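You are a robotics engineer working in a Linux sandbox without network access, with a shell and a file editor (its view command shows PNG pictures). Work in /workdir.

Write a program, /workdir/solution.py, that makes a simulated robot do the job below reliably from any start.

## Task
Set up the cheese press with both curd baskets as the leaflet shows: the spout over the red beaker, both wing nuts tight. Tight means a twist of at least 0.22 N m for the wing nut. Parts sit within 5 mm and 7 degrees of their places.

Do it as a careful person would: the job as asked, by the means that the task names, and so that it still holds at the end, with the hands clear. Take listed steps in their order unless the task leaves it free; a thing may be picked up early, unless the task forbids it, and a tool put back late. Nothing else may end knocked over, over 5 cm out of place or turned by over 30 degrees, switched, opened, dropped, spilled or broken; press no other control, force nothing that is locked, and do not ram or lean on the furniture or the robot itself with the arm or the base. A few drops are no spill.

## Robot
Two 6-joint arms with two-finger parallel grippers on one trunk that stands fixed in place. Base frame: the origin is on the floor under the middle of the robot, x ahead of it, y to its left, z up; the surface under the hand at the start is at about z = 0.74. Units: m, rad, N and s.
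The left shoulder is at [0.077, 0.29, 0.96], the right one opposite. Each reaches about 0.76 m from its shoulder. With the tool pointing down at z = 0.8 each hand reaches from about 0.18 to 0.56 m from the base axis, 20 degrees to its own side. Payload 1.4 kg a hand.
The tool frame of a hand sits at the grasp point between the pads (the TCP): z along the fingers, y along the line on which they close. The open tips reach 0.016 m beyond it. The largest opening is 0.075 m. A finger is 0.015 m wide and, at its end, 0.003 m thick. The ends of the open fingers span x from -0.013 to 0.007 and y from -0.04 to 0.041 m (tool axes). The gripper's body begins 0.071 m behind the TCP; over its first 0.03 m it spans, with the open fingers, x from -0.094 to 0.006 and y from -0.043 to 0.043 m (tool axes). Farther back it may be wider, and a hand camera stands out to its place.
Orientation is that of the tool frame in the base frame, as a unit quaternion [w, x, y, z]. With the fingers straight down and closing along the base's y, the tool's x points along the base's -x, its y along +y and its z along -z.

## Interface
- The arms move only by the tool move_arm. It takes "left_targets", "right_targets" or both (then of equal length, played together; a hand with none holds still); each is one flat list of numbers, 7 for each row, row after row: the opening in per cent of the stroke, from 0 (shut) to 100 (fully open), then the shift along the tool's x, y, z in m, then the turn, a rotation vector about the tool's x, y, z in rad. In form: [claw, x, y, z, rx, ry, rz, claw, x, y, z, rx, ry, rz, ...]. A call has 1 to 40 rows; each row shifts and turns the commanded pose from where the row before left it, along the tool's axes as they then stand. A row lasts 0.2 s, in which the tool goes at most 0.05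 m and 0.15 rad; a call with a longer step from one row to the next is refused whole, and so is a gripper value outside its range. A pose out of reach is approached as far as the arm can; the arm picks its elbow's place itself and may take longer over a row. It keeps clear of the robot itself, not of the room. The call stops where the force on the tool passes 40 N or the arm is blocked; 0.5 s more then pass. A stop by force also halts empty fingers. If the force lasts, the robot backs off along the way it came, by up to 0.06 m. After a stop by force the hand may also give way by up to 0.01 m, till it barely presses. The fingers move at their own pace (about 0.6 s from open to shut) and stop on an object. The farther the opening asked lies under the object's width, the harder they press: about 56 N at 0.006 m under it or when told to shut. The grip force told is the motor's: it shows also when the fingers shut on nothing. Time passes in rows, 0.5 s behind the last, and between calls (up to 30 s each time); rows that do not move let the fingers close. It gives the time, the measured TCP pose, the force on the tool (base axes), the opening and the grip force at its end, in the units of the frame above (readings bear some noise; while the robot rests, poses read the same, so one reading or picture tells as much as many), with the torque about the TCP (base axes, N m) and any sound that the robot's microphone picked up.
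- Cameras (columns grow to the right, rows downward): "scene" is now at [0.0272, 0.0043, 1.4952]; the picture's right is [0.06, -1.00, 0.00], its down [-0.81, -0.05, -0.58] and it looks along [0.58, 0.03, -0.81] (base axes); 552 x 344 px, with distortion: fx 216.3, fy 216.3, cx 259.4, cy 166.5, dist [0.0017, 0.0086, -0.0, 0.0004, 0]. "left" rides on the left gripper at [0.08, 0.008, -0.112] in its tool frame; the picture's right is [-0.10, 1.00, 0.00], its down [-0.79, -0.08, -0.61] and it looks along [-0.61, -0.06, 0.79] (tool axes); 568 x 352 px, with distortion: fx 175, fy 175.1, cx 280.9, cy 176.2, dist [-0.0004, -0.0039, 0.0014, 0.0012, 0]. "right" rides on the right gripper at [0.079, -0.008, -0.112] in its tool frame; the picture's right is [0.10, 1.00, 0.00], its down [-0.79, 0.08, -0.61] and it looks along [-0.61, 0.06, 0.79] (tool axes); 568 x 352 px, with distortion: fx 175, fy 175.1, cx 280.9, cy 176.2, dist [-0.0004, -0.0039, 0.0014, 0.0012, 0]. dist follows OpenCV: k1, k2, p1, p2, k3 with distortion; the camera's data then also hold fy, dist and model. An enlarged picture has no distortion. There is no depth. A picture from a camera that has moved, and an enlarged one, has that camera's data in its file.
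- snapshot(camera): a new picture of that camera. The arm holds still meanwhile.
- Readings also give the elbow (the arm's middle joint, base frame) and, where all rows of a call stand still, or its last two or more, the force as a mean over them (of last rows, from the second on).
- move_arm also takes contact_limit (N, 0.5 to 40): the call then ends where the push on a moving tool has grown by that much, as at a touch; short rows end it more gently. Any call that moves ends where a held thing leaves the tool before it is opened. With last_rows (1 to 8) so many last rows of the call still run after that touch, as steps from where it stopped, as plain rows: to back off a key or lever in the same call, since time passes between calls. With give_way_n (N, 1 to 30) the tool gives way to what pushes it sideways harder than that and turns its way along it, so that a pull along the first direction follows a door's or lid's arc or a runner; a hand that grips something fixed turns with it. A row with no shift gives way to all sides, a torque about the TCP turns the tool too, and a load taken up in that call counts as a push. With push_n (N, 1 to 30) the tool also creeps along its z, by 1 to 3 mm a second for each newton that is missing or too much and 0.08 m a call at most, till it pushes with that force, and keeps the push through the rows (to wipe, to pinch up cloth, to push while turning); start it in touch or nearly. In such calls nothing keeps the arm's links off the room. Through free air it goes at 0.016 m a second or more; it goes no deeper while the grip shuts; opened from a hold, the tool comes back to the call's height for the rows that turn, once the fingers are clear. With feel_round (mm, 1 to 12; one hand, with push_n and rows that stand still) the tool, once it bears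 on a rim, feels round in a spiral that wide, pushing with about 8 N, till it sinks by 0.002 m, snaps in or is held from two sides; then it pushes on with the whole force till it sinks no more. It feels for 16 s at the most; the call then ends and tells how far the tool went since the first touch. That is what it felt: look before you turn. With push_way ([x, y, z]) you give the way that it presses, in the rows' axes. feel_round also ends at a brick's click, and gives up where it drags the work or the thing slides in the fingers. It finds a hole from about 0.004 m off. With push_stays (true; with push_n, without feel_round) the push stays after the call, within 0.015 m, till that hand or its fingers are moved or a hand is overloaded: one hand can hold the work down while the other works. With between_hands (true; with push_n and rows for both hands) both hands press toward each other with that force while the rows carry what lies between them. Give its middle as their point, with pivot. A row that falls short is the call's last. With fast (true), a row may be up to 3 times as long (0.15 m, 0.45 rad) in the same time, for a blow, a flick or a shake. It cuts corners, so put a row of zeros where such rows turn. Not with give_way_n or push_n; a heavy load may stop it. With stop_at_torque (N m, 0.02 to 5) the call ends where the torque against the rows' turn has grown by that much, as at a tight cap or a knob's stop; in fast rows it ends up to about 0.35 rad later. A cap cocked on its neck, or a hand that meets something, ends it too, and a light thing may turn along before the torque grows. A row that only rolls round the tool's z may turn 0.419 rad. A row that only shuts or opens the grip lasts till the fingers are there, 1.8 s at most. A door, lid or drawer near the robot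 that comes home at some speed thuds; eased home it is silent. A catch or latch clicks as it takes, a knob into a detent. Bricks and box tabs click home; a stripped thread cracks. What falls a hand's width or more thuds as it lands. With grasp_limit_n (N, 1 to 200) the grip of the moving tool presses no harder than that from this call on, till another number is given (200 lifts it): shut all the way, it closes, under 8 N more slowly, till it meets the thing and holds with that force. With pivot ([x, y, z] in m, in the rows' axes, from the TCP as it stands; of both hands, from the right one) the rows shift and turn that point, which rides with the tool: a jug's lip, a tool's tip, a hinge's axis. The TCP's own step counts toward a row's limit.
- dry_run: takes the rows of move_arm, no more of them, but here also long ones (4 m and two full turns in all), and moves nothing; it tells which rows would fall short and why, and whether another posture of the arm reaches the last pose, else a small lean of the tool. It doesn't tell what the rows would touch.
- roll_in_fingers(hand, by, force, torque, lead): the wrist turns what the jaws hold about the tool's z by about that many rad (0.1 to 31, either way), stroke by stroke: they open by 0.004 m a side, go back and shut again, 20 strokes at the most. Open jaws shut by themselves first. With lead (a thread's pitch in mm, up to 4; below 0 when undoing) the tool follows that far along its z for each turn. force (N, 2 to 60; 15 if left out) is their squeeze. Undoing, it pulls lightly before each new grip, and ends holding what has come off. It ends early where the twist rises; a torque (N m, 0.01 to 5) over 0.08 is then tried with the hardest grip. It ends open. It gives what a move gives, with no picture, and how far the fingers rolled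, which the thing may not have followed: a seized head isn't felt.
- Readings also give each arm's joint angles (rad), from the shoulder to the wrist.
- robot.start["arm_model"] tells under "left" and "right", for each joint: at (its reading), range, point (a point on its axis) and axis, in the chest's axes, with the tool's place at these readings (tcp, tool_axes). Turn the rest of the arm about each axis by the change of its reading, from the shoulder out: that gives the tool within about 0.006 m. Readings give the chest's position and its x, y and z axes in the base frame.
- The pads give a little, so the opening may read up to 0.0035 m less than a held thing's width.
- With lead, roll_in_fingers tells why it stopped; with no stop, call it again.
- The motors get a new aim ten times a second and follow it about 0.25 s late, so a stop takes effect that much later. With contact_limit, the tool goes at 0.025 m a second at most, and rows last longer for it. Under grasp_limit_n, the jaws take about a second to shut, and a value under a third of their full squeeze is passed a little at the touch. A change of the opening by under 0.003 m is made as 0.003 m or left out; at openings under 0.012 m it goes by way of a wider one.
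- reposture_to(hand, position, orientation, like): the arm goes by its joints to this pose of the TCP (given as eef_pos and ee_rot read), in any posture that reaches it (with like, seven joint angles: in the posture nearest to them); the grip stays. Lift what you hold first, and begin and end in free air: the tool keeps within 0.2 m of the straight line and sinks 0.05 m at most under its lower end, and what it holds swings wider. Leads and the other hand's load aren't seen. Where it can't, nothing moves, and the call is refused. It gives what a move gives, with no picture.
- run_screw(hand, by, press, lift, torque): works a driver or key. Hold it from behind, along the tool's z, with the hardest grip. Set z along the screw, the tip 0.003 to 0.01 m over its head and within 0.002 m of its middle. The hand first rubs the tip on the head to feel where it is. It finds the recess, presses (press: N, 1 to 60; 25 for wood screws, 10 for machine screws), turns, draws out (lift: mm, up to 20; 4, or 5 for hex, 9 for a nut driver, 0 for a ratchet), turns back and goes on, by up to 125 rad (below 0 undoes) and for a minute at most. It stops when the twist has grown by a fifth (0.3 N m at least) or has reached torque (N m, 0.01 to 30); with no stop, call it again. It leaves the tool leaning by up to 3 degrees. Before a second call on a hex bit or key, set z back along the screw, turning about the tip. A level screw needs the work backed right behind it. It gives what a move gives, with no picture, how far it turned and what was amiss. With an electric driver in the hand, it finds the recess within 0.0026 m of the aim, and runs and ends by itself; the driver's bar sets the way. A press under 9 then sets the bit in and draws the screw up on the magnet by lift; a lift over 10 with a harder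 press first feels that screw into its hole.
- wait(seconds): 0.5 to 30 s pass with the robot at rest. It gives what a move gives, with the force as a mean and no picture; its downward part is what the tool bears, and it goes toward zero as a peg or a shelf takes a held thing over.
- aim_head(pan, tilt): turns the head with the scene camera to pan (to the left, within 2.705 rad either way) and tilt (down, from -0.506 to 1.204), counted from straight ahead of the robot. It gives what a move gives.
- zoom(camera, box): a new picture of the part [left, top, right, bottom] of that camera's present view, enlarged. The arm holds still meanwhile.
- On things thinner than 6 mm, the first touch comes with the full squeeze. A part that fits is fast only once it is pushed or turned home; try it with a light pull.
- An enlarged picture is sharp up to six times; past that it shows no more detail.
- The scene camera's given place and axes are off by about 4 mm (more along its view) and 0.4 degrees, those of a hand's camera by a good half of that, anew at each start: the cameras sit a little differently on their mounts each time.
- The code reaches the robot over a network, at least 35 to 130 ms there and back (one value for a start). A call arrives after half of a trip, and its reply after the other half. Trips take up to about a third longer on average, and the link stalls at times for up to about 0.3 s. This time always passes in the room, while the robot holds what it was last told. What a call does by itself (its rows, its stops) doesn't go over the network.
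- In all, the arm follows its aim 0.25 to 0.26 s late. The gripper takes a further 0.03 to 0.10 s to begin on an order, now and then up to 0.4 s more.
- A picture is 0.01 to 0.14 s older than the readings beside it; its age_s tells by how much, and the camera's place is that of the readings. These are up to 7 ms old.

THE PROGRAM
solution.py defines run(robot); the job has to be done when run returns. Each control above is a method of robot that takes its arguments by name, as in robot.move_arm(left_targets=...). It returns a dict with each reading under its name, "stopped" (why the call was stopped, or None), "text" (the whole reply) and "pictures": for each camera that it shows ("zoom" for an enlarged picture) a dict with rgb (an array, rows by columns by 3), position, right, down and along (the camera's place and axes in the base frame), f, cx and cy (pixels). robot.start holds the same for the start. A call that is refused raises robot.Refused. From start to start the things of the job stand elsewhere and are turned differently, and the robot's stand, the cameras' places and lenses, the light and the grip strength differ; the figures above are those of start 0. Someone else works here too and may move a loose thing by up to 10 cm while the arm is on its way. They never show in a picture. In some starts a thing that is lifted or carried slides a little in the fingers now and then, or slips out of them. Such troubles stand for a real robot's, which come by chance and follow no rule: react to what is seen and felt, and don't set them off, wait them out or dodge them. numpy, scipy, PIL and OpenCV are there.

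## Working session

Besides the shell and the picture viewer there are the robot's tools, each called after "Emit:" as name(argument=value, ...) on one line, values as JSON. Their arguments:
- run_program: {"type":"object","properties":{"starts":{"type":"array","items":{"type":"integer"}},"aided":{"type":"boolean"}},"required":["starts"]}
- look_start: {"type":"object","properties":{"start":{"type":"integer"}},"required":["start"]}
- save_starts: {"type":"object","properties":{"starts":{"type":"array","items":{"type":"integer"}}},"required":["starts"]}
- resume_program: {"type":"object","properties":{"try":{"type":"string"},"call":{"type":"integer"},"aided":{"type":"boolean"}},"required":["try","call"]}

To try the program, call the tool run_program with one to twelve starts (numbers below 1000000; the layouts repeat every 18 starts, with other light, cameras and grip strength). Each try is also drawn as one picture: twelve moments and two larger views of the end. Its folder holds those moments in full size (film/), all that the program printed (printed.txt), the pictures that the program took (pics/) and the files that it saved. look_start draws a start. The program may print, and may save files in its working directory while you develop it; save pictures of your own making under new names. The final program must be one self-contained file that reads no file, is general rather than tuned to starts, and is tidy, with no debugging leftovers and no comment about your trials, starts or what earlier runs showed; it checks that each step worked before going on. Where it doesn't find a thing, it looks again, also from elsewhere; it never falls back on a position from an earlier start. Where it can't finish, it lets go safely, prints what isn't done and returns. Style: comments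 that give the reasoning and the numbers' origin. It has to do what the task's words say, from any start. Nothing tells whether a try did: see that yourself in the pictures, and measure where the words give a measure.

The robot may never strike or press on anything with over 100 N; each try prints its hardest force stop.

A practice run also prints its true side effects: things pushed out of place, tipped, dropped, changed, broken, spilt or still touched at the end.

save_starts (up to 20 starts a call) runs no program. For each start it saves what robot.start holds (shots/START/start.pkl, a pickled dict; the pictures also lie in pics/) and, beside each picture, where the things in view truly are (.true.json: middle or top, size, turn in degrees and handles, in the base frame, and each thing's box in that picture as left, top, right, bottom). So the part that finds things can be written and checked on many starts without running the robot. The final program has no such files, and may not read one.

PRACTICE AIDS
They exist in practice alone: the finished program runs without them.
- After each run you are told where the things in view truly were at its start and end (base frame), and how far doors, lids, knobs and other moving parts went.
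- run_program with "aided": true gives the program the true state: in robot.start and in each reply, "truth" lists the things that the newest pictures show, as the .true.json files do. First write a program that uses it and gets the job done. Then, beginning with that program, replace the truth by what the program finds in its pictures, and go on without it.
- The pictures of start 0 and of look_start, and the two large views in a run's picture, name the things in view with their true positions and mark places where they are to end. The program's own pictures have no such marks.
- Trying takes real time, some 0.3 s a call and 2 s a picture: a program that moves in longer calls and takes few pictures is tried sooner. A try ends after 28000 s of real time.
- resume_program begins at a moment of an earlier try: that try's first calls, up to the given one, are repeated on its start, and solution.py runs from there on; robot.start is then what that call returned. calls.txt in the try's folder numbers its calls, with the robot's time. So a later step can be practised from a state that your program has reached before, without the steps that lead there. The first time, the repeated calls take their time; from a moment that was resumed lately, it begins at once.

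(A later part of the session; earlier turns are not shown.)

```bash
cd /workdir; cat src/s5_vision.py src/s6_world.py
```

```text
# ---------------------------------------------------------------------------- vision

DIRECTIONS = 8      # edge directions that the rough search tells apart


def camera_pose(data):
    pose = shift(data['position'])
    axes = np.array([data['right'], data['down'], data['along']], float).T
    pose[:3, :3] = Rotation.from_matrix(axes).as_matrix()
    return pose


class Camera(Frame):
    """The scene camera, or the one on an arm.  The mounts' doubts are those of the task."""

    def __init__(self, robot, belief, data, arm=None):
        self.robot, self.arm = robot, arm
        self.name = arm.side if arm else 'scene'
        self.f, self.centre = data['f'], np.array([data['cx'], data['cy']])
        self.size = np.array(data['rgb'].shape[1::-1])
        if arm:
            self.mount = (shift([0.0795, 0.00777 * arm.sign, -0.112])
                          @ spin(Z, (90 + 5.58 * arm.sign) * DEG) @ spin(X, -37.73 * DEG))
            # The pictures' places and the tool's readings differ by a constant millimetre.
            self.bias = shift((arm.reading @ self.mount - camera_pose(data))[:3, 3])
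            super().__init__(belief, arm, self.mount, sigmas(2, 3, 0.25, 0.25))
        else:
            super().__init__(belief, None, camera_pose(data), sigmas(4, 6, 0.4, 0.4))

    def pixels(self, points):
        """Where points of the base frame lie in the plain view; those behind it lie far off."""
        local = carry(inverse(self.pose()), points)
        return self.f * local[..., :2] / local[..., 2:].clip(0.01) + self.centre

    def enlarge(self, low, high):
        """A picture of the view's part between these pixels, as large as is still of use."""
        least = 1 / 4 if self.arm else 1 / 6
        low, high = np.clip([low, high], 0, self.size)
        half = self.size * np.clip(((high - low) / self.size).max(), least, 1) / 2
        middle = np.clip((low + high) / 2, half, self.size - half)
        corners = [int(round(value)) for value in (*(middle - half), *(middle + half))]
        for _ in range(3):
            data = self.robot.zoom(camera=self.name, box=corners)['pictures']['zoom']
            if not self.arm:
                break
            before = self.pose()
            self.arm.stand_at(self.bias @ camera_pose(data) @ inverse(self.mount))
            # A picture is older than the place that it tells, so the arm has to be at rest.
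            if length(gap(before, self.pose())[:3]) < 0.6 * MM:
                break
            self.arm.read(self.robot.wait(seconds=0.5))
        return Picture(self, data['rgb'], data['f'], (data['cx'], data['cy']))

    def panorama(self, zoom):
        """The whole view as one picture, put together from zoom by zoom enlarged ones."""
        f, centre, step = zoom * self.f, zoom * self.centre, self.size / zoom
        rgb = np.zeros((*zoom * self.size[::-1], 3), np.uint8)
        for corner in np.array(list(np.ndindex(zoom, zoom))) * step:
            tile = self.enlarge(corner - 2, corner + step + 2)
            scale = f / tile.f
            cv2.warpAffine(tile.rgb, np.column_stack([np.eye(2) * scale, centre - tile.centre * scale]),
                           rgb.shape[1::-1], rgb, borderMode=cv2.BORDER_TRANSPARENT)
        return Picture(self, rgb, f, centre)


class Picture:
    """An undistorted picture, with the edge measures that fitting needs."""

    def __init__(self, camera, rgb, f, centre):
        self.camera, self.rgb, self.f, self.centre = camera, rgb, f, np.array(centre)
        self.size = np.array(rgb.shape[1::-1])
        self.smooth = cv2.GaussianBlur(rgb.astype(np.float32), (0, 0), 0.8)
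        self.pyramid = []

    def slope(self, *order):
        return cv2.Sobel(self.smooth, -1, *order, scale=1 / 8)

    @cached_property
    def knee(self):
        """An edge counts half where its slope is three times the picture's usual one."""
        return max(3, 3 * np.median(length(self.slope(1, 0)[::4, ::4])))

    def project(self, points):
        """Pixels of points that are given in the camera's axes."""
        return self.f * points[..., :2] / points[..., 2:].clip(0.01) + self.centre

    def inside(self, pixels, border=4):
        return np.all((pixels > border) & (pixels < self.size - 1 - border), -1)

    def strength(self, slope):
        return slope ** 2 / (slope ** 2 + self.knee ** 2)

    def edge_map(self, level):
        """For each direction: the strongest edge across it within 2 ** level pixels or so."""
        if not self.pyramid:
            dx, dy = self.slope(1, 0), self.slope(0, 1)
            xx, xy, yy = (np.einsum('...i,...i->...', a, b) for a, b in ((dx, dx), (dx, dy),
                                                                          (dy, dy)))
            power = self.strength(np.sqrt(xx + yy))
            normal = np.arctan2(2 * xy, xx - yy) / 2
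            self.pyramid.append(np.stack([
                power * np.cos(normal - np.float32(k * np.pi / DIRECTIONS)) ** 6
                for k in range(DIRECTIONS)], -1))
        while len(self.pyramid) <= level:
            self.pyramid.append(cv2.dilate(self.pyramid[-1], np.ones((3, 3)))[::2, ::2].copy())
        return cv2.GaussianBlur(self.pyramid[level], (3, 3), 0)

    def nearest_edges(self, pixels, normals, reach):
        """How far along each normal the best edge lies, and how strong it is."""
        steps = np.arange(-reach - 1, reach + 1.1, 0.5)
        profile = 0
        for aside in (-1.5, 0, 1.5):
            grid = ((pixels + aside * normals[:, ::-1] * [1, -1])[:, None]
                    + steps[:, None] * normals[:, None]).astype(np.float32)
            profile = profile + cv2.remap(self.smooth, grid, None, cv2.INTER_LINEAR,
                                          borderMode=cv2.BORDER_REPLICATE) / 3
        slope = length(profile[:, 2:] - profile[:, :-2])
        before, here, after, steps = slope[:, :-2], slope[:, 1:-1], slope[:, 2:], steps[2:-2]
        peaks = (here >= before) & (here > after)
        merit = peaks * np.sqrt(here.clip(0, 8 * self.knee)) * np.exp(-(steps / reach) ** 2)
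        best = np.arange(len(pixels)), merit.argmax(1)
        curve = np.minimum(before[best] - 2 * here[best] + after[best], -1e-6)
        offset = steps[best[1]] + (0.25 * (before[best] - after[best]) / curve).clip(-0.5, 0.5)
        return offset, self.strength(here[best]) * peaks[best]


class Fit:
    """Fits a model's visible edge points to a picture, near an expected pose."""

    def __init__(self, picture, expected, doubt, outline, rough):
        self.picture, self.expected = picture, expected
        self.doubt = doubt + np.eye(6) * 1e-12
        self.prior = np.linalg.inv(self.doubt)
        self.points, self.tangents, self.edges = outline
        self.distance = np.median(carry(expected, self.points)[:, 2])
        # The edges' places are good to under a pixel, the model only to its roughness.
        self.blur = np.hypot(0.6, rough * picture.f / self.distance)
        trials = [self.refine(pose) for pose in self.rough_poses()]
        _, self.score, self.pose = max(trials, key=lambda trial: trial[0])

    def linearise(self, pose):
        """The points' pixels, the edges' normals, and the pixels' change for a small step."""
        local = carry(pose, self.points)
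        pixels = self.picture.project(local)
        slope = np.concatenate([np.broadcast_to(np.eye(2), (len(local), 2, 2)),
                                -local[:, :2, None] / local[:, 2:, None]], 2)
        slope = (slope * (self.picture.f / local[:, 2:, None])) @ pose[:3, :3]
        along = (slope @ self.tangents[..., None])[..., 0]
        normals = along[:, ::-1] * [-1, 1] / (length(along)[:, None] + 1e-9)
        return pixels, normals, np.concatenate([slope, np.cross(self.points[:, None], slope)], 2)

    def rough_poses(self):
        """Draws poses from the doubt and narrows them down on ever finer edge maps."""
        pixels, normals, moves = (part[::len(self.points) // 120 + 1]
                                  for part in self.linearise(self.expected))
        across = np.einsum('ni,nij->nj', normals, moves)
        stiffness = across.T @ across / len(across)
        direction = np.round(np.arctan2(normals[:, 1], normals[:, 0]) * DIRECTIONS / np.pi)
        spread = np.sqrt(np.trace(stiffness @ self.doubt))
        steps = np.zeros((1, 6))
        scatter = 2 * self.doubt
        for level in range(int(np.clip(np.log2(spread / 3 + 1e-9), 0, 4)), -1, -1):
            fresh = RANDOM.normal(size=(1500, 6)) @ np.linalg.cholesky(scatter).T
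            steps = np.concatenate([steps, steps[np.arange(1500) % len(steps)] + fresh])
            strengths = self.picture.edge_map(level)
            at = np.rint((pixels + np.einsum('nij,kj->kni', moves, steps, optimize=True))
                         / 2 ** level).astype(int).clip(0, np.array(strengths.shape[1::-1]) - 1)
            merit = strengths[at[..., 1], at[..., 0], direction.astype(int) % DIRECTIONS].mean(1)
            ranked = steps[np.argsort(self.penalty(steps) - merit)[:300]]
            kept = []
            while len(ranked) and len(kept) < (12 if level else 5):
                kept.append(ranked[0])
                apart = ranked - ranked[0]
                ranked = ranked[((apart @ stiffness) * apart).sum(1) > (1.5 * 2 ** level) ** 2]
            steps = np.array(kept)
            scatter = np.linalg.inv(self.prior / 2 + stiffness / (0.8 * 2 ** level) ** 2)
        return self.expected @ nudge(np.concatenate([steps, np.zeros((1, 6))]))

    def penalty(self, steps):
        """A pose five standard deviations off has to match a twentieth of its edges better."""
        return 0.002 * ((steps @ self.prior) * steps).sum(-1)

    def residuals(self, pose, reach):
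        pixels, normals, moves = self.linearise(pose)
        offset, strength = self.picture.nearest_edges(pixels, normals, reach)
        return np.einsum('ni,nij->nj', normals, moves), offset, strength

    def refine(self, pose):
        for reach in (5, 4, 3, 3):
            jacobian, offset, strength = self.residuals(pose, reach)
            so_far, step = gap(self.expected, pose), np.zeros(6)
            for _ in range(4):
                miss = (offset - jacobian @ step) / (self.blur * reach / 3)
                weighted = jacobian.T * (strength / (1 + miss ** 2) ** 1.5)
                step = np.linalg.solve(weighted @ jacobian + self.prior,
                                       weighted @ offset - self.prior @ so_far)
            pose = pose @ nudge(step)
        score = np.mean(strength * np.exp(-0.5 * ((offset - jacobian @ step) / self.blur) ** 2))
        return score - self.penalty(gap(self.expected, pose)), score, pose

    def evidence(self):
        """Information and pull at the fitted pose.

        Each edge as a whole may lie off by the blur, and no fit is trusted below 0.1 mm and
        0.1 degrees; without that, hundreds of points would claim far too much.
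        """
        jacobian, offset, strength = self.residuals(self.pose, 3)
        weight = strength / (1 + (offset / self.blur) ** 2) ** 1.5 / 0.6 ** 2
        both = np.column_stack([jacobian, offset])
        member = self.edges == np.unique(self.edges)[:, None]
        sums = member @ (both * weight[:, None])
        normal = (both.T * weight) @ both - sums.T / (member @ weight + 2 / self.blur ** 2) @ sums
        floor = np.diag(sigmas(0.1, 0.1, 0.1, 0.1) ** 2)
        capped = np.linalg.solve(np.eye(6) + normal[:6, :6] @ floor, normal[:6])
        return capped[:, :6], capped[:, 6]


# ---------------------------------------------------------------------------- world

FAR = 0.05      # clearances are told apart only up to here
FOUND = 0.4     # a true fit finds 0.55 to 0.95 of a part's edges, a chance one under 0.3


class World:
    """The belief with its members: looking at things, and keeping clear of them."""

    def __init__(self, robot):
        self.robot = robot
        self.belief = Belief()
        self.arms = [Arm(robot, self.belief, side) for side in ('left', 'right')]
        for arm in self.arms:
            arm.camera = Camera(robot, self.belief, robot.start['pictures'][arm.side], arm)
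        # With the head set so, the whole table is in view; it stays, so its errors stay too.
        robot.aim_head(pan=0.1, tilt=0.9)
        self.scene = Camera(robot, self.belief, robot.snapshot(camera='scene')['pictures']['scene'])
        self.table = Thing(self.belief, CHASSIS, rise(TABLE))
        self.things, self.troubles = [self.table], 0
        self.missing = [Thing(self.belief, model, np.eye(4))
                        for model, kind in KINDS.items() for _ in range(kind.count)]

    @contextmanager
    def imagining(self, ghosts):
        things, self.things = self.things, [*self.things, *ghosts]
        try:
            yield
        finally:
            self.things = things

    def lose(self, thing):
        self.things.remove(thing)
        self.missing.append(thing)

    def regain(self, thing):
        self.missing.remove(thing)
        self.things.append(thing)

    def all(self, model):
        return [thing for thing in self.things if thing.model is model]

    def other(self, arm):
        return self.arms[arm is self.arms[0]]

    def hidden(self, points, eye, ignore=(), arms=None):
        """Which points are hidden from the eye, by things or by the arms."""
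        hidden = np.zeros(len(points), bool)
        rays = points - eye
        reach = length(rays)
        rays /= reach[:, None]

        def crossed(centres, radii):
            along = (rays @ (centres - eye).T).clip(0, reach[:, None])
            return length(eye + along[..., None] * rays[:, None] - centres) < radii

        for arm in self.arms if arms is None else arms:
            centres, radii = arm.balls(arm.joints, arm.width, LIMBS + SHOULDER)
            others = length(centres - eye) > 0.04   # not the camera's own case and stalk
            hidden |= crossed(centres[others], radii[others] + 2.5 * MM).any(1)
        for thing in self.things:
            pose, model = thing.pose(), thing.model
            if thing not in ignore and crossed(carry(pose, model.middle)[None], model.radius).any():
                back = inverse(pose)
                hidden |= model.hides(carry(back, points), carry(back, eye))
        return hidden

    def outline(self, camera, thing, picture=None):
        """The thing's edge points in the camera's view or in a picture, and their share of all."""
        pose, eye = thing.pose(), camera.pose()[:3, 3]
        outline = thing.model.outline(carry(inverse(pose), eye), (picture or camera).f)
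        points = carry(pose, outline[0])
        if picture:
            seen = picture.inside(picture.project(carry(inverse(camera.pose()), points)))
        else:
            pixels = camera.pixels(points)
            seen = np.all((pixels > 0) & (pixels < camera.size), 1)
        seen[seen] = ~self.hidden(points[seen], eye, [thing])
        return [part[seen][::seen.sum() // 500 + 1] for part in outline], seen.mean()

    def look(self, camera, things, around=None):
        """Takes one picture of the things, or of the points given, and learns from it.

        Returns each thing's score (the share of its edges found), or None if it is out of view.
        """
        if around is None:
            around = np.concatenate([carry(thing.pose(), self.outline(camera, thing)[0][0])
                                     for thing in things])
        if len(around) < 2:
            return [None] * len(things)
        picture = self.picture(camera, things[0], around)
        return [self.recognise(picture, thing) for thing in things]

    def picture(self, camera, thing, around):
        """An enlarged picture of these points, with a margin for the doubt about the thing."""
        pixels = camera.pixels(around)
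        doubt = self.belief.doubt(camera, thing)
        margin = 3 + 2 * camera.f * np.sqrt(np.trace(doubt[:3, :3])) / length(
            around.mean(0) - camera.pose()[:3, 3])
        return camera.enlarge(pixels.min(0) - margin, pixels.max(0) + margin)

    def fit(self, picture, thing, jolt=0):
        outline, share = self.outline(picture.camera, thing, picture)
        if len(outline[0]) < 18:
            return None
        fit = Fit(picture, self.belief.relative(picture.camera, thing)[0],
                  self.belief.doubt(picture.camera, thing) + jolt, outline, thing.model.rough)
        fit.share = share
        return fit

    def recognise(self, picture, thing):
        """Fits the thing and learns from it.  A clearly better fit farther off means a jolt."""
        fit = self.fit(picture, thing)
        if not fit:
            return None
        # A few points match anywhere, and a rod alone cannot tell a jolt from a flaw in its width.
        telling = fit.share > 0.15 if thing.model is PRESS else len(fit.points) > 40
        if fit.score < 2 * FOUND and telling:
            jolt = (thing.doubts(4, 4, 7, 7) if thing.parent in self.arms
                    else thing.doubts(1, 1, 1, 1) if thing.parent not in (None, self.table)
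                    else thing.rests(4, 5) if thing.model is PRESS else thing.doubts(4, 2, 3, 5))
            jolted = self.fit(picture, thing, jolt)
            if jolted.score > max(fit.score, FOUND) + 0.12:
                thing.loosen(jolt)
                fit = jolted
        if fit.score > FOUND:
            self.belief.fuse(picture.camera, thing, fit.pose, *fit.evidence())
        return fit.score

    def suppose(self, camera, thing, poses, others=(), least=FOUND, share=0):
        """Looks for the thing in several poses on its parent, and then for the others.

        It is found if it has the least score where this share of its edges is in view.
        """
        around = np.concatenate([carry(thing.pose() @ inverse(thing.local) @ pose, thing.model.hull)
                                 for pose in poses])
        picture, first, scores = self.picture(camera, thing, around), thing.local, []
        for thing.local in poses:
            fit = self.fit(picture, thing)
            possible = fit and fit.share > share and not self.overlaps(thing, camera.pose() @ fit.pose)
            scores.append(fit.score if possible else 0)
        if max(scores) <= least:
            thing.local = first
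            return False
        thing.local = poses[np.argmax(scores)]
        for part in (thing, *others):
            self.recognise(picture, part)
        return True

    def overlaps(self, thing, pose):
        """Whether a good part of the thing would be inside others: then their edges were fitted."""
        others = [other for other in self.things if other is not thing]
        points = carry(pose, thing.model.inside)[:, None]
        return np.mean(self.clearance(points, 0, others) < 0) > 0.25

    def sees(self, camera, thing):
        return (self.look(camera, [thing])[0] or 0) > FOUND

    def confirms(self, arm, thing):
        """False if the hand's camera, or else the scene camera, views its place and misses it."""
        scores = (self.look(camera, [thing])[0] for camera in (arm.camera, self.scene))
        return next((score > FOUND for score in scores if score is not None), True)

    def clearance(self, centres, radii, things):
        """For each row of balls: the least distance to these things, up to FAR."""
        least = np.full(centres.shape[:-1], FAR) + radii
        for thing in things:
            pose, model = thing.pose(), thing.model
            near = length(centres - carry(pose, model.middle)) < model.radius + least
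            if near.any():
                distance = model.distance(carry(inverse(pose), centres[near]))
                least[near] = np.minimum(least[near], distance)
        return (least - radii).min(-1)

    def room(self, arm, joints, width):
        """Clearance of the arm and of what it holds, in each of these postures."""
        centres, radii = arm.balls(joints, width)
        if arm.held:
            load = arm.held.model.hull
            centres = np.concatenate([centres, carry(arm.links(joints)[-1] @ arm.held.local,
                                                     load)], 1)
            radii = np.r_[radii, np.full(len(load), 2 * MM)]
        room = self.clearance(centres, radii, [t for t in self.things if t is not arm.held])
        # A missing part may stand anywhere; the baskets are the tallest.
        floor = TABLE + (BASKET.height if self.missing else 0)
        room = np.min([room, (centres[..., 2] - radii).min(1) - floor,
                       arm.own_room(joints, width)], 0)
        other = self.other(arm)
        for centre, radius in zip(*(part[2 * len(FINGER) - 1::2]
                                    for part in other.balls(other.joints, other.width, LIMBS + SHOULDER))):
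            if length(centres[:, 0] - centre).min() < 0.45:
                room = np.minimum(room, (length(centres - centre) - radii).min(1) - radius - 0.02)
        return room

    def route(self, arm, goal):
        """Postures from here to the goal and the room at each, by a tree from either end."""
        width = arm.width if arm.held else max(arm.width, arm.opening)
        ends = np.array([arm.aim(), goal])
        end_room = self.room(arm, ends, width)
        lean = tilt(arm.links(ends)[-1] @ arm.held.local).max() if arm.held else None

        def passable(joints):
            # Near the ends there cannot be more room than at them.
            eased = end_room - 2 * MM + 0.12 * travel_cost(joints[:, None], ends)
            good = self.room(arm, joints, width) > np.minimum(wanted * MM, eased.min(1))
            if arm.held:
                good &= tilt(arm.links(joints)[-1] @ arm.held.local) < lean + 15 * DEG
            return good

        def between(a, b):
            return np.linspace(a, b, int(travel_cost(a, b) / 0.012) + 2)[1:]

        def joined(a, b):
            return passable(between(a, b)[::4]).all() and passable(between(a, b)).all()

        trees = [[ends[0]]], [[ends[1]]]    # each entry is a chain of postures from that end
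        for wanted in (25, 25, 18, 12, 12, 8, 8):
            fresh = self.waypoints(arm, ends)
            fresh = fresh[passable(fresh)][:40]
            for node in [goal, *fresh[travel_cost(fresh[:, None], ends).sum(1).argsort()]]:
                chains = []
                for tree in trees:
                    nearest = sorted(tree[1:], key=lambda chain: travel_cost(chain[-1], node))
                    chain = next((c for c in tree[:1] + nearest[:3] if joined(c[-1], node)), None)
                    if chain:
                        tree.append(chain + [node])
                        chains.append(chain)
                if len(chains) == 2:
                    stops = chains[0] + [node] + chains[1][::-1]
                    path = np.concatenate([between(a, b) for a, b in zip(stops, stops[1:])])
                    return path, self.room(arm, path, width)
        raise Trouble(f'the {arm.side} arm finds no free way')

    def waypoints(self, arm, ends, count=400):
        """Random postures above and between the ends, which keep a load level."""
        tools = arm.links(ends)[-1][RANDOM.integers(2, size=count)]
        places = arm.links(ends[0] + RANDOM.beta(0.4, 0.4, (count, 1)) * (ends[1] - ends[0]))[-1]
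        scatter = RANDOM.uniform(0, 1, count) ** 1.5
        tools = spin(Z, RANDOM.normal(0, 1.2 * scatter)) @ tools
        if not arm.held:
            tools = tools @ spin(Y, RANDOM.normal(0, 0.6 * scatter))
        tools[:, :3, 3] = places[:, :3, 3] + RANDOM.normal(0, 0.1, (count, 3)) * scatter[:, None]
        tools[:, 2, 3] += RANDOM.uniform(0, 0.25, count)
        # From a tight place the way out is mostly straight up, or straight back.
        steps, at = RANDOM.uniform(0.01, 0.05) * np.arange(1, 5)[:, None], arm.links(ends)[-1]
        joints = arm.solve(np.concatenate([*rise(steps) @ at, *at @ rise(-steps), tools]))
        return joints[leeway(joints) > 0.02]

    def travel(self, arm, goal):
        """Takes the arm to a tool pose or to joint readings, slower where there is less room."""
        goal = arm.reach(goal) if np.ndim(goal) == 2 else np.asarray(goal, float)
        arm.lead[:] = 0
        path, room = self.route(arm, goal)
        # The arm cuts corners by about a third of a row, as it follows 0.25 s late.
        arm.follow(path, np.clip(0.8 * room, 8 * MM, 30 * MM if arm.held else 40 * MM))
```

```bash
cd /workdir; cat src/s6x_search.py src/s7_grasps.py
```

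```text
# ---------------------------------------------------------------------------- search
# A part is first guessed by its tint, then proved by its edges in an enlarged picture.

# Each tint is log(red / green) and log(green / blue), less the blue table's, which takes out the
# light's colour.  The parts are of two woods.
BLUE, PALE, WOOD, BRASS, RED, UNSEEN = 1, 2, 4, 8, 16, 32   # bits, as a pixel may have two
TINTS = [(BLUE, (0, 0)), (PALE, (0.22, 0.3)), (WOOD, (0.36, 0.56)), (WOOD, (0.53, 0.73)),
         (BRASS, (0.43, 1.1)), (RED, (0.8, 0.2))]


class Kind:
    """What to search for: so many of a model, of this tint, alike after a turn by period.

    marks are the points that have to show the tint, and in_view is the share of them that leaves
    its turn beyond doubt.  rests are the ways that it may rest (degrees about its x), and levels
    (mm) the heights that it may rest at.  A rival is a part that could pass for it.
    """

    def __init__(self, model, count, tint, period, in_view=0.6, marks=None, rests=(0,),
                 levels=(0,), rival=None):
        self.model, self.count, self.tint, self.in_view = model, count, tint, in_view
        self.rival, self.small = rival, int(len(levels) > 1)
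        self.marks = model.inside if marks is None else marks
        self.points = np.concatenate([model.inside[:50], self.marks[-50:]])
        turns = spin(Z, np.arange(0, max(period, 1), 15) * DEG)
        poses = np.concatenate([turns @ spin(X, rest * DEG) for rest in rests])
        foot = carry(poses, model.inside.mean(0)) * [1, 1, 0]
        foot[:, 2] = carry(poses, model.hull)[..., 2].min(1) * (tilt(poses) > 1)
        self.poses, self.levels = shift(-foot) @ poses, TABLE + np.multiply(levels, MM)
        self.spacing = np.clip(length(model.inside[:, :2]).max() / 10, 2 * MM, 10 * MM)
        around = model.middle + RANDOM.uniform(-1.6, 1.6, (4000, 3)) * model.radius
        self.around = around[abs(model.distance(around) - 3 * self.spacing) < 1.5 * self.spacing]


# In the order of search: a part that could pass for another comes after it, as does a part that
# may lie on another.  A nut stands, lies on its hub, or leans from its hub onto both wings.
SMALL = (0, 8, 16, PLINTH, 204)     # the table, the parts board, its rails, the press, its bar
# Where the washers would show if the board were the other way round.
BARE = np.concatenate([WASHER.inside[:25] + [0, -y * MM, 0.01] for y in RAILS])
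KINDS = {kind.model: kind for kind in (
    Kind(PRESS, 1, WOOD, 360), Kind(LEAFLET, 1, PALE, 360), Kind(BASKET, 2, PALE, 0),
    Kind(TRAY, 1, PALE, 360, in_view=0.7, marks=Model('spout', TRAY.shapes[-1:]).inside),
    Kind(PLATE, 1, PALE, 0), Kind(BAR, 1, WOOD, 180, rival=BOARD),
    Kind(FOLLOWER, 2, WOOD, 0), Kind(BOARD, 1, WOOD, 360, marks=BARE), Kind(BEAKER, 1, RED, 0),
    Kind(WASHER, 2, PALE, 0, levels=SMALL),
    Kind(NUT, 2, BRASS, 360, in_view=0.8, rests=(0, 90, 118), levels=SMALL))}


class Search:
    """Searches one camera's whole view."""

    def __init__(self, world, camera, zoom):
        self.world, self.camera = world, camera
        self.picture = camera.panorama(zoom)
        logs = np.log(self.picture.smooth + 2)
        tints = logs[..., :2] - logs[..., 1:]
        bluish = tints[::4, ::4].reshape(-1, 2)
        tints -= np.median([(-0.15, -0.17), *bluish[bluish.sum(1) < -0.1]], 0)
        names, palette = zip(*TINTS)
        tints = np.array([np.uint8(names)[length(row[:, None] - palette).argmin(1)] for row in tints])
        # Glare washes a tint out, so there it may also be the next richer one.
        glare = (self.picture.smooth.max(-1) > 240) & (tints & (PALE | WOOD) > 0)
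        tints[glare] |= tints[glare] << 1
        blue = cv2.erode(np.uint8(tints == BLUE), np.ones((9, 9)))
        self.table = np.zeros_like(blue)
        if blue.any():
            cv2.fillConvexPoly(self.table, cv2.convexHull(cv2.findNonZero(blue)), 1)
        parts = [thing for thing in world.things if thing is not world.table]
        tints[self.mask(lambda points, eye: world.hidden(points, eye, parts), 2)] = UNSEEN
        self.tints = tints, tints.copy()    # for the large parts and for the small ones
        for thing in parts:
            self.strike_out(thing)

    def behind(self, pixels, level):
        """The points at this level that lie behind the pixels, 1.6 m off at most."""
        rays = np.insert((pixels - self.picture.centre) / self.picture.f, 2, 1, -1)
        pose = self.camera.pose()
        rays, drop = rays @ pose[:3, :3].T / length(rays)[..., None], level - pose[2, 3]
        return pose[:3, 3] + rays * drop / np.minimum(rays[..., 2:], drop / 1.6)

    def mask(self, hides, margin=1):
        """The pixels where the table is hidden, with a margin of so many times 5 pixels."""
        grid = np.stack(np.meshgrid(*[np.arange(2, size, 5) for size in self.picture.size]), -1)
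        eye = self.camera.pose()[:3, 3]
        coarse = np.uint8([hides(row, eye) for row in self.behind(grid, TABLE)])
        coarse = cv2.dilate(coarse, None, iterations=margin)
        return cv2.resize(coarse, self.table.shape[::-1], interpolation=cv2.INTER_NEAREST) > 0

    def strike_out(self, thing):
        """A known thing tells nothing more, but small parts may still lie on a wooden base."""
        back = inverse(thing.pose())
        mask = self.mask(lambda points, eye: thing.model.hides(carry(back, points), carry(back, eye)))
        large, small = self.tints
        large[mask] = UNSEEN
        if thing.model in (PRESS, BOARD, BAR):
            small[mask & (small & (PALE | WOOD) == WOOD)] = BLUE
        else:
            small[mask] = UNSEEN

    def pixels(self, points):
        return self.picture.project(carry(inverse(self.camera.pose()), points))

    def tints_at(self, kind, points):
        """The tints that the points show, and which of them are the kind's own."""
        pixels = self.pixels(points)
        x, y = np.moveaxis(np.rint(pixels).astype(int).clip(0, self.picture.size - 1), -1, 0)
        tints = np.where(self.picture.inside(pixels, 0), self.tints[kind.small][y, x], UNSEEN)
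        return tints, tints & kind.tint > 0

    def merits(self, kind, pose, places):
        """Up to 1 where the part, shifted there, shows its tint with the table's all round it."""
        tints, own = self.tints_at(kind, places[:, None] + carry(pose, kind.points))
        merits = own.mean(1) + 0.4 * (tints == UNSEEN).mean(1)
        fair = (merits > 0.4) & own.any(1)
        if fair.any():
            eye = carry(inverse(pose), self.camera.pose()[:3, 3] - places[fair].mean(0))
            around = kind.around[~kind.model.hides(kind.around, eye)
                                 & ~kind.model.hides(kind.around, 2 * kind.model.middle - eye)]
            tints, own = self.tints_at(kind, places[fair, None] + carry(pose, around[:80]))
            merits[fair] -= 0.5 * own.mean(1) + 0.1 * (tints != BLUE).mean(1)
        return merits * fair

    def guesses(self, kind):
        """Poses on a grid near the tint, best first, with their merits and their levels."""
        near = cv2.dilate(self.tints[kind.small] & kind.tint, np.ones((9, 9))) * self.table
        rows = [np.zeros((0, 5))]   # the merit, the turn's number and the place
        for level in kind.levels:
            cells = np.rint(self.behind(np.argwhere(near)[:, ::-1], level) / kind.spacing)
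            cells = np.unique(cells[:, 0] + 1j * cells[:, 1]) * kind.spacing
            places = np.stack([cells.real, cells.imag, np.full(len(cells), level)], 1)
            if level > TABLE:   # there has to be a top face to rest on
                under, over = (self.world.clearance(places[:, None] + [0, 0, z], 0, self.world.things)
                               for z in (-4 * MM, 10 * MM))
                places = places[(under < 0) & (over > 8 * MM)]
            for some in np.array_split(places, len(places) // 2000 + 1):
                for number, pose in enumerate(kind.poses):
                    merits = self.merits(kind, pose, some)
                    rows.append(np.c_[merits, [number] * len(some), some][merits > 0.4])
        rows = np.concatenate(rows)
        rows = rows[np.argsort(-rows[:, 0])[:20000]]
        return shift(rows[:, 2:]) @ kind.poses[rows[:, 1].astype(int)], rows[:, 0], rows[:, 4]

    def leads(self, kind):
        """For each likely place, best first: its best poses, one for each turn."""
        poses, merits, feet = self.guesses(kind)
        middles = self.behind(self.pixels(carry(poses, kind.model.inside.mean(0))), TABLE)
        leads, least = [], 0.7 * merits.max(initial=0) * (not kind.small)
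        while len(poses) and merits[0] > least and len(leads) < 4 + 4 * kind.small:
            apart = length(middles - middles[0]) / kind.spacing
            # Along a line of sight, a part rests on the first top face that there is.
            rival = (apart < 8) & (merits > merits[0] - 0.15)
            near = poses[(apart < 8) & (feet > feet[rival].max() - 4 * MM)]
            firsts = np.unique(near[:, :3, :3].round(2) + 0, axis=0, return_index=True)[1]
            leads.append(near[np.sort(firsts)[:10]])
            poses, merits, feet, middles = (part[apart > 12]
                                            for part in (poses, merits, feet, middles))
        return leads

    def suppose(self, thing, pose):
        thing.put(None, pose, np.zeros((6, 6)))
        thing.loosen(thing.rests(KINDS[thing.model].spacing / MM + 1, 9))

    def trial(self, thing, picture, pose):
        """Fits the thing near the pose.  Returns the fit's worth, whether it is proof, and more."""
        kind = KINDS[thing.model]
        self.suppose(thing, pose)
        fit = self.world.fit(picture, thing)
        if not fit:
            return 0, False, pose, None
        seen = self.camera.pose() @ fit.pose
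        worth = fit.score + self.merits(kind, seen, np.zeros((1, 3)))[0]
        tints, own = self.tints_at(kind, carry(seen, kind.marks))
        # True finds reach 1.35 to 1.95 in edges and tints together, others 1.15.
        return worth, (fit.score > FOUND + 0.1 and worth > 1.2 and own.mean() > 0.5
                       and np.mean(tints != UNSEEN) > kind.in_view), pose, fit

    def find(self, thing):
        """Puts a missing thing into the world if it is found; else returns where it might be."""
        world, kind, trials = self.world, KINDS[thing.model], []
        leads = self.leads(kind)
        for poses in leads:
            pixels = self.camera.pixels(carry(poses[0], kind.model.hull * 1.3))
            picture = self.camera.enlarge(pixels.min(0) - 4, pixels.max(0) + 4)
            rivals = [self.trial(rival, picture, poses[0] @ spin(Z, turn * DEG))[0]
                      for rival in world.missing if rival.model is kind.rival
                      for turn in (90, 270)]
            trials += [trial for trial in (self.trial(thing, picture, pose) for pose in poses)
                       if trial[0] > max(rivals, default=0)]
            if kind.small and any(proved and worth > 1.4 for worth, proved, *_ in trials):
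                break
        _, proved, pose, fit = max(trials, key=lambda trial: trial[0], default=[False] * 4)
        if not proved:
            return [poses[0, :3, 3] for poses in leads]
        self.suppose(thing, pose)
        thing.loosen(thing.rests(30, 30))
        world.belief.fuse(self.camera, thing, fit.pose, *fit.evidence())
        world.regain(thing)
        self.strike_out(thing)
        return []
# ---------------------------------------------------------------------------- grasps
# A tool that points straight down reaches only 0.37 m at the rods' height, so every pinch comes
# in many leans about its closing line, which stays level.

LEANS = np.r_[-50:30:10, 30:61:5] * DEG
HOVER = 0.04    # the hand comes and goes by this much straight up


def aloft(tool, height):
    """The tool raised; right at the shoulder plate it also comes forward, clear of its edge."""
    forward = max(height - 0.02, 0) / 2 * (tool[..., 0, 3] < 0.195)
    return rise(height) @ shift(np.multiply.outer(forward, [1, 0, 0])) @ tool


class Pinch:
    """A family of grasps on one kind of part, as tool poses in the part's axes.

    tools has one row for each turn that leaves the part looking the same, so a part taken by
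    one entry of a column may be set down by any other.  widths (mm) bound the opening that
    tells of a good hold.  A scraping pinch first sets the fingertips on the table.
    """

    def __init__(self, model, tools, symmetry, widths, opening, force=200, burden=0, scrapes=False):
        self.widths, self.opening = np.multiply(widths, MM), opening * MM
        self.force, self.burden, self.scrapes = force, burden, scrapes
        balls = hand_balls(self.opening)
        tools = tools.reshape(-1, 4, 4)
        free = [(model.distance(carry(tool, balls[:, :3])) - balls[:, 3]).min() > 1 * MM
                for tool in tools]
        self.turns = spin(Z, np.arange(symmetry) * 2 * np.pi / symmetry)[:, None]
        self.tools = self.turns @ tools[free]

    def fits(self, width):
        return self.widths[0] < width < self.widths[1]


def pinches_at(places, floor, headings=(0,)):
    """Tool poses over the places (mm), with the fingers' lowest corner at the floor's height."""
    leaning = spin(Y, -LEANS) @ DOWN @ shift(-PAD)
    leaning = rise(floor * MM - carry(leaning, TIP_CORNERS)[..., 2].min(1)) @ leaning
    places = shift([(x * MM, y * MM, 0) for x, y in places])
    return places[:, None, None] @ spin(Z, np.multiply(headings, DEG))[:, None] @ leaning


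def rim_pinch(model, radius, floor, symmetry=36, **options):
    tools = pinches_at([(0, radius)], floor, (0, 180))
    if symmetry == 1:
        tools = spin(Z, np.arange(0, 360, 10) * DEG)[:, None, None, None] @ tools
    return Pinch(model, tools, symmetry, (0.3, 8), 18, **options)


def all_round(height, line, overlap):
    """Tool poses all round a closing line at this height (mm) on the nut's axis.

    The fingertips reach by overlap (mm) beyond that line.  A nut that lies is pinched near
    whichever corner of the fingertips is then the lower one.
    """
    tools = rise(height * MM) @ line @ spin(Y, np.arange(0, 360, 5) * DEG)[:, None]
    lower = tools[..., 1, 0] * np.sign(tools[..., 1, 2])    # the sine of the lean
    return tools @ shift(np.multiply.outer(np.interp(lower, [-0.3, 0, 0.3], [2, 0, -4]),
                                           [MM, 0, 0]) - [0, 0, (16 - overlap) * MM])


ACROSS_WINGS, ALONG_THREAD = spin(Z, np.pi / 2), spin(X, np.array([[[90]], [[-90]]]) * DEG)
PINCHES = {
    BEAKER: [Pinch(BEAKER, pinches_at([(0, 0)], 16), 36, (39, 47), 60, force=15),
             rim_pinch(BEAKER, 21, 22, force=15, burden=0.5)],
    TRAY: [rim_pinch(TRAY, 53.7, 7, symmetry=1)],
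    PLATE: [rim_pinch(PLATE, 53.7, 14)],
    BASKET: [rim_pinch(BASKET, 46, 36)],
    FOLLOWER: [Pinch(FOLLOWER, pinches_at([(0, 0)], 15), 36, (37, 46), 58)],
    BAR: [Pinch(BAR, pinches_at([(-x, 0), (x, 0)], 4), 2, (30, 37), 52, burden=(x / 45) ** 2)
          for x in (5, 20, 40, 60)],
    WASHER: [Pinch(WASHER, pinches_at([(0, 0)], -4), 36, (18, 26), 36, force=25),
             Pinch(WASHER, pinches_at([(0, 0)], 1.5), 36, (18, 26), 36, force=25, burden=3,
                   scrapes=True)],
    NUT: [Pinch(NUT, all_round(15.5, ACROSS_WINGS, 10), 2, (38, 47), 58, force=35),
          Pinch(NUT, all_round(15.5, ACROSS_WINGS, 5.5), 2, (38, 47), 58, force=35, burden=1),
          Pinch(NUT, all_round(14, ACROSS_WINGS, 3), 2, (38, 47), 58, force=35, burden=4),
          Pinch(NUT, all_round(10, ALONG_THREAD, 5.5), 2, (8, 24), 42, force=35, burden=2)]}


def hand_room(world, arm, joints, opening, ignore, caution):
    """The hand's clearance from all but one thing; negative where it would touch the table."""
    centres, radii = arm.balls(joints, opening)
    # The fingertips are placed to a millimetre; parts farther from them need more room.
    radii = radii + caution * np.r_[(0.016 - hand_balls(0)[:, 2]) / 20, [0.01] * 10].clip(0, 0.01)
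    room = np.full(len(joints), -1.0)
    above = (centres[..., 2] - radii).min(1) > TABLE
    room[above] = world.clearance(centres[above], radii,
                                  [thing for thing in world.things if thing is not ignore])
    # The robot checks the commanded pose, which leads the tool by some millimetres.
    own = arm.own_room(joints[room > 0], opening) - (3 + 6 * caution) * MM
    room[room > 0] = np.minimum(room[room > 0], own)
    return room


def hand_costs(world, arm, tools, opening, ignore, hover, caution=1):
    """How awkward each tool pose is, by reach, room, lean and view; infinite if it will not do."""
    shape, tools = tools.shape[:-2], tools.reshape(-1, 4, 4)
    costs = np.full(len(tools), np.inf)
    joints = arm.solve(np.stack([aloft(tools, height) for height in sorted({0, hover / 2, hover})]))
    slack, room = leeway(joints).min(0), np.full(len(tools), FAR)
    fit = np.flatnonzero(slack > 0.04 * caution)
    for level in joints:
        room[fit] = np.minimum(room[fit], hand_room(world, arm, level[fit], opening, ignore, caution))
        fit = fit[room[fit] > 1 * MM]
    lean = np.arccos(-tools[fit, 2, 2].clip(-1, 1))
    eyes = carry(aloft(tools[fit], hover / 2), arm.camera.local[:3, 3])
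    blind = CHASSIS.hides(tools[fit, :3, 3] - [0, 0, TABLE], eyes - [0, 0, TABLE])
    costs[fit] = (0.06 / slack[fit] + 3 * MM / room[fit] + lean ** 2
                  + 0.3 * (tools[fit, 2, 0] > 0.1) + 3 * blind)
    return costs.reshape(shape)


def best_tools(world, arm, thing, pose, tools, opening, hover=HOVER, caution=1, tips=(0,),
               spins=(0,)):
    """With the part at this pose: the cost of the best entry in each column, and that entry.

    The part may also be tipped about the closing line by any of the tips, and turned about its
    own axis by any of the spins (degrees).
    """
    tips = np.multiply(tips, DEG)[:, None, None]
    tipping = nudge(tips[..., None] * tools[..., :3, 1] @ np.eye(3, 6, 3))
    tools = spin(Z, np.multiply(spins, DEG))[:, None, None, None] @ tipping @ tools
    costs = hand_costs(world, arm, pose @ tools, opening, thing, hover, caution) + 10 * tips ** 2
    costs = costs.reshape(-1, costs.shape[-1])
    best = costs.argmin(0), np.arange(costs.shape[1])
    return costs[best], tools.reshape(*costs.shape, 4, 4)[best]


class Station:
    """A pose of a part, with the best grasp of each column there, for both arms."""

    def __init__(self, world, thing, pose, burden=0, **freedom):
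        self.costs, self.tools = {}, {}
        for key in product(world.arms, PINCHES[thing.model]):
            arm, pinch = key
            costs, self.tools[key] = best_tools(world, arm, thing, pose, pinch.tools, pinch.opening,
                                                **freedom)
            # After a trouble, chance has a say, so that the same grasp is not tried forever.
            whim = world.troubles * (RANDOM.random() + RANDOM.random(len(costs)) / 2) / 2
            self.costs[key] = costs + (pinch.burden + burden) / 2 + whim

    def least(self):
        return min(costs.min() for costs in self.costs.values())


class Carry:
    """The cheapest grasp that takes a part from one station to another."""

    def __init__(self, start, end):
        totals = {key: start.costs[key] + end.costs[key] for key in start.costs}
        key = self.arm, self.pinch = min(totals, key=lambda key: totals[key].min())
        column = totals[key].argmin()
        self.cost, self.tool = totals[key][column], start.tools[key][column]


HAND_OVER = 4   # the cost of one more grasp, on the scale of hand_costs


def next_station(start, spots, end, toll):
    """The cost of the cheapest way from start to end by any of the spots, and its next station.

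    The way without any spot costs a toll.
    """
    stations = [start, *spots, end]
    costs = np.array([np.concatenate(list(station.costs.values())) for station in stations])
    legs = np.array([(row + costs).min(1) for row in costs]) + HAND_OVER
    legs[-1, 0] += toll
    total, before = dijkstra(legs, indices=len(stations) - 1, return_predecessors=True)
    return total[0], stations[max(before[0], 0)]
```

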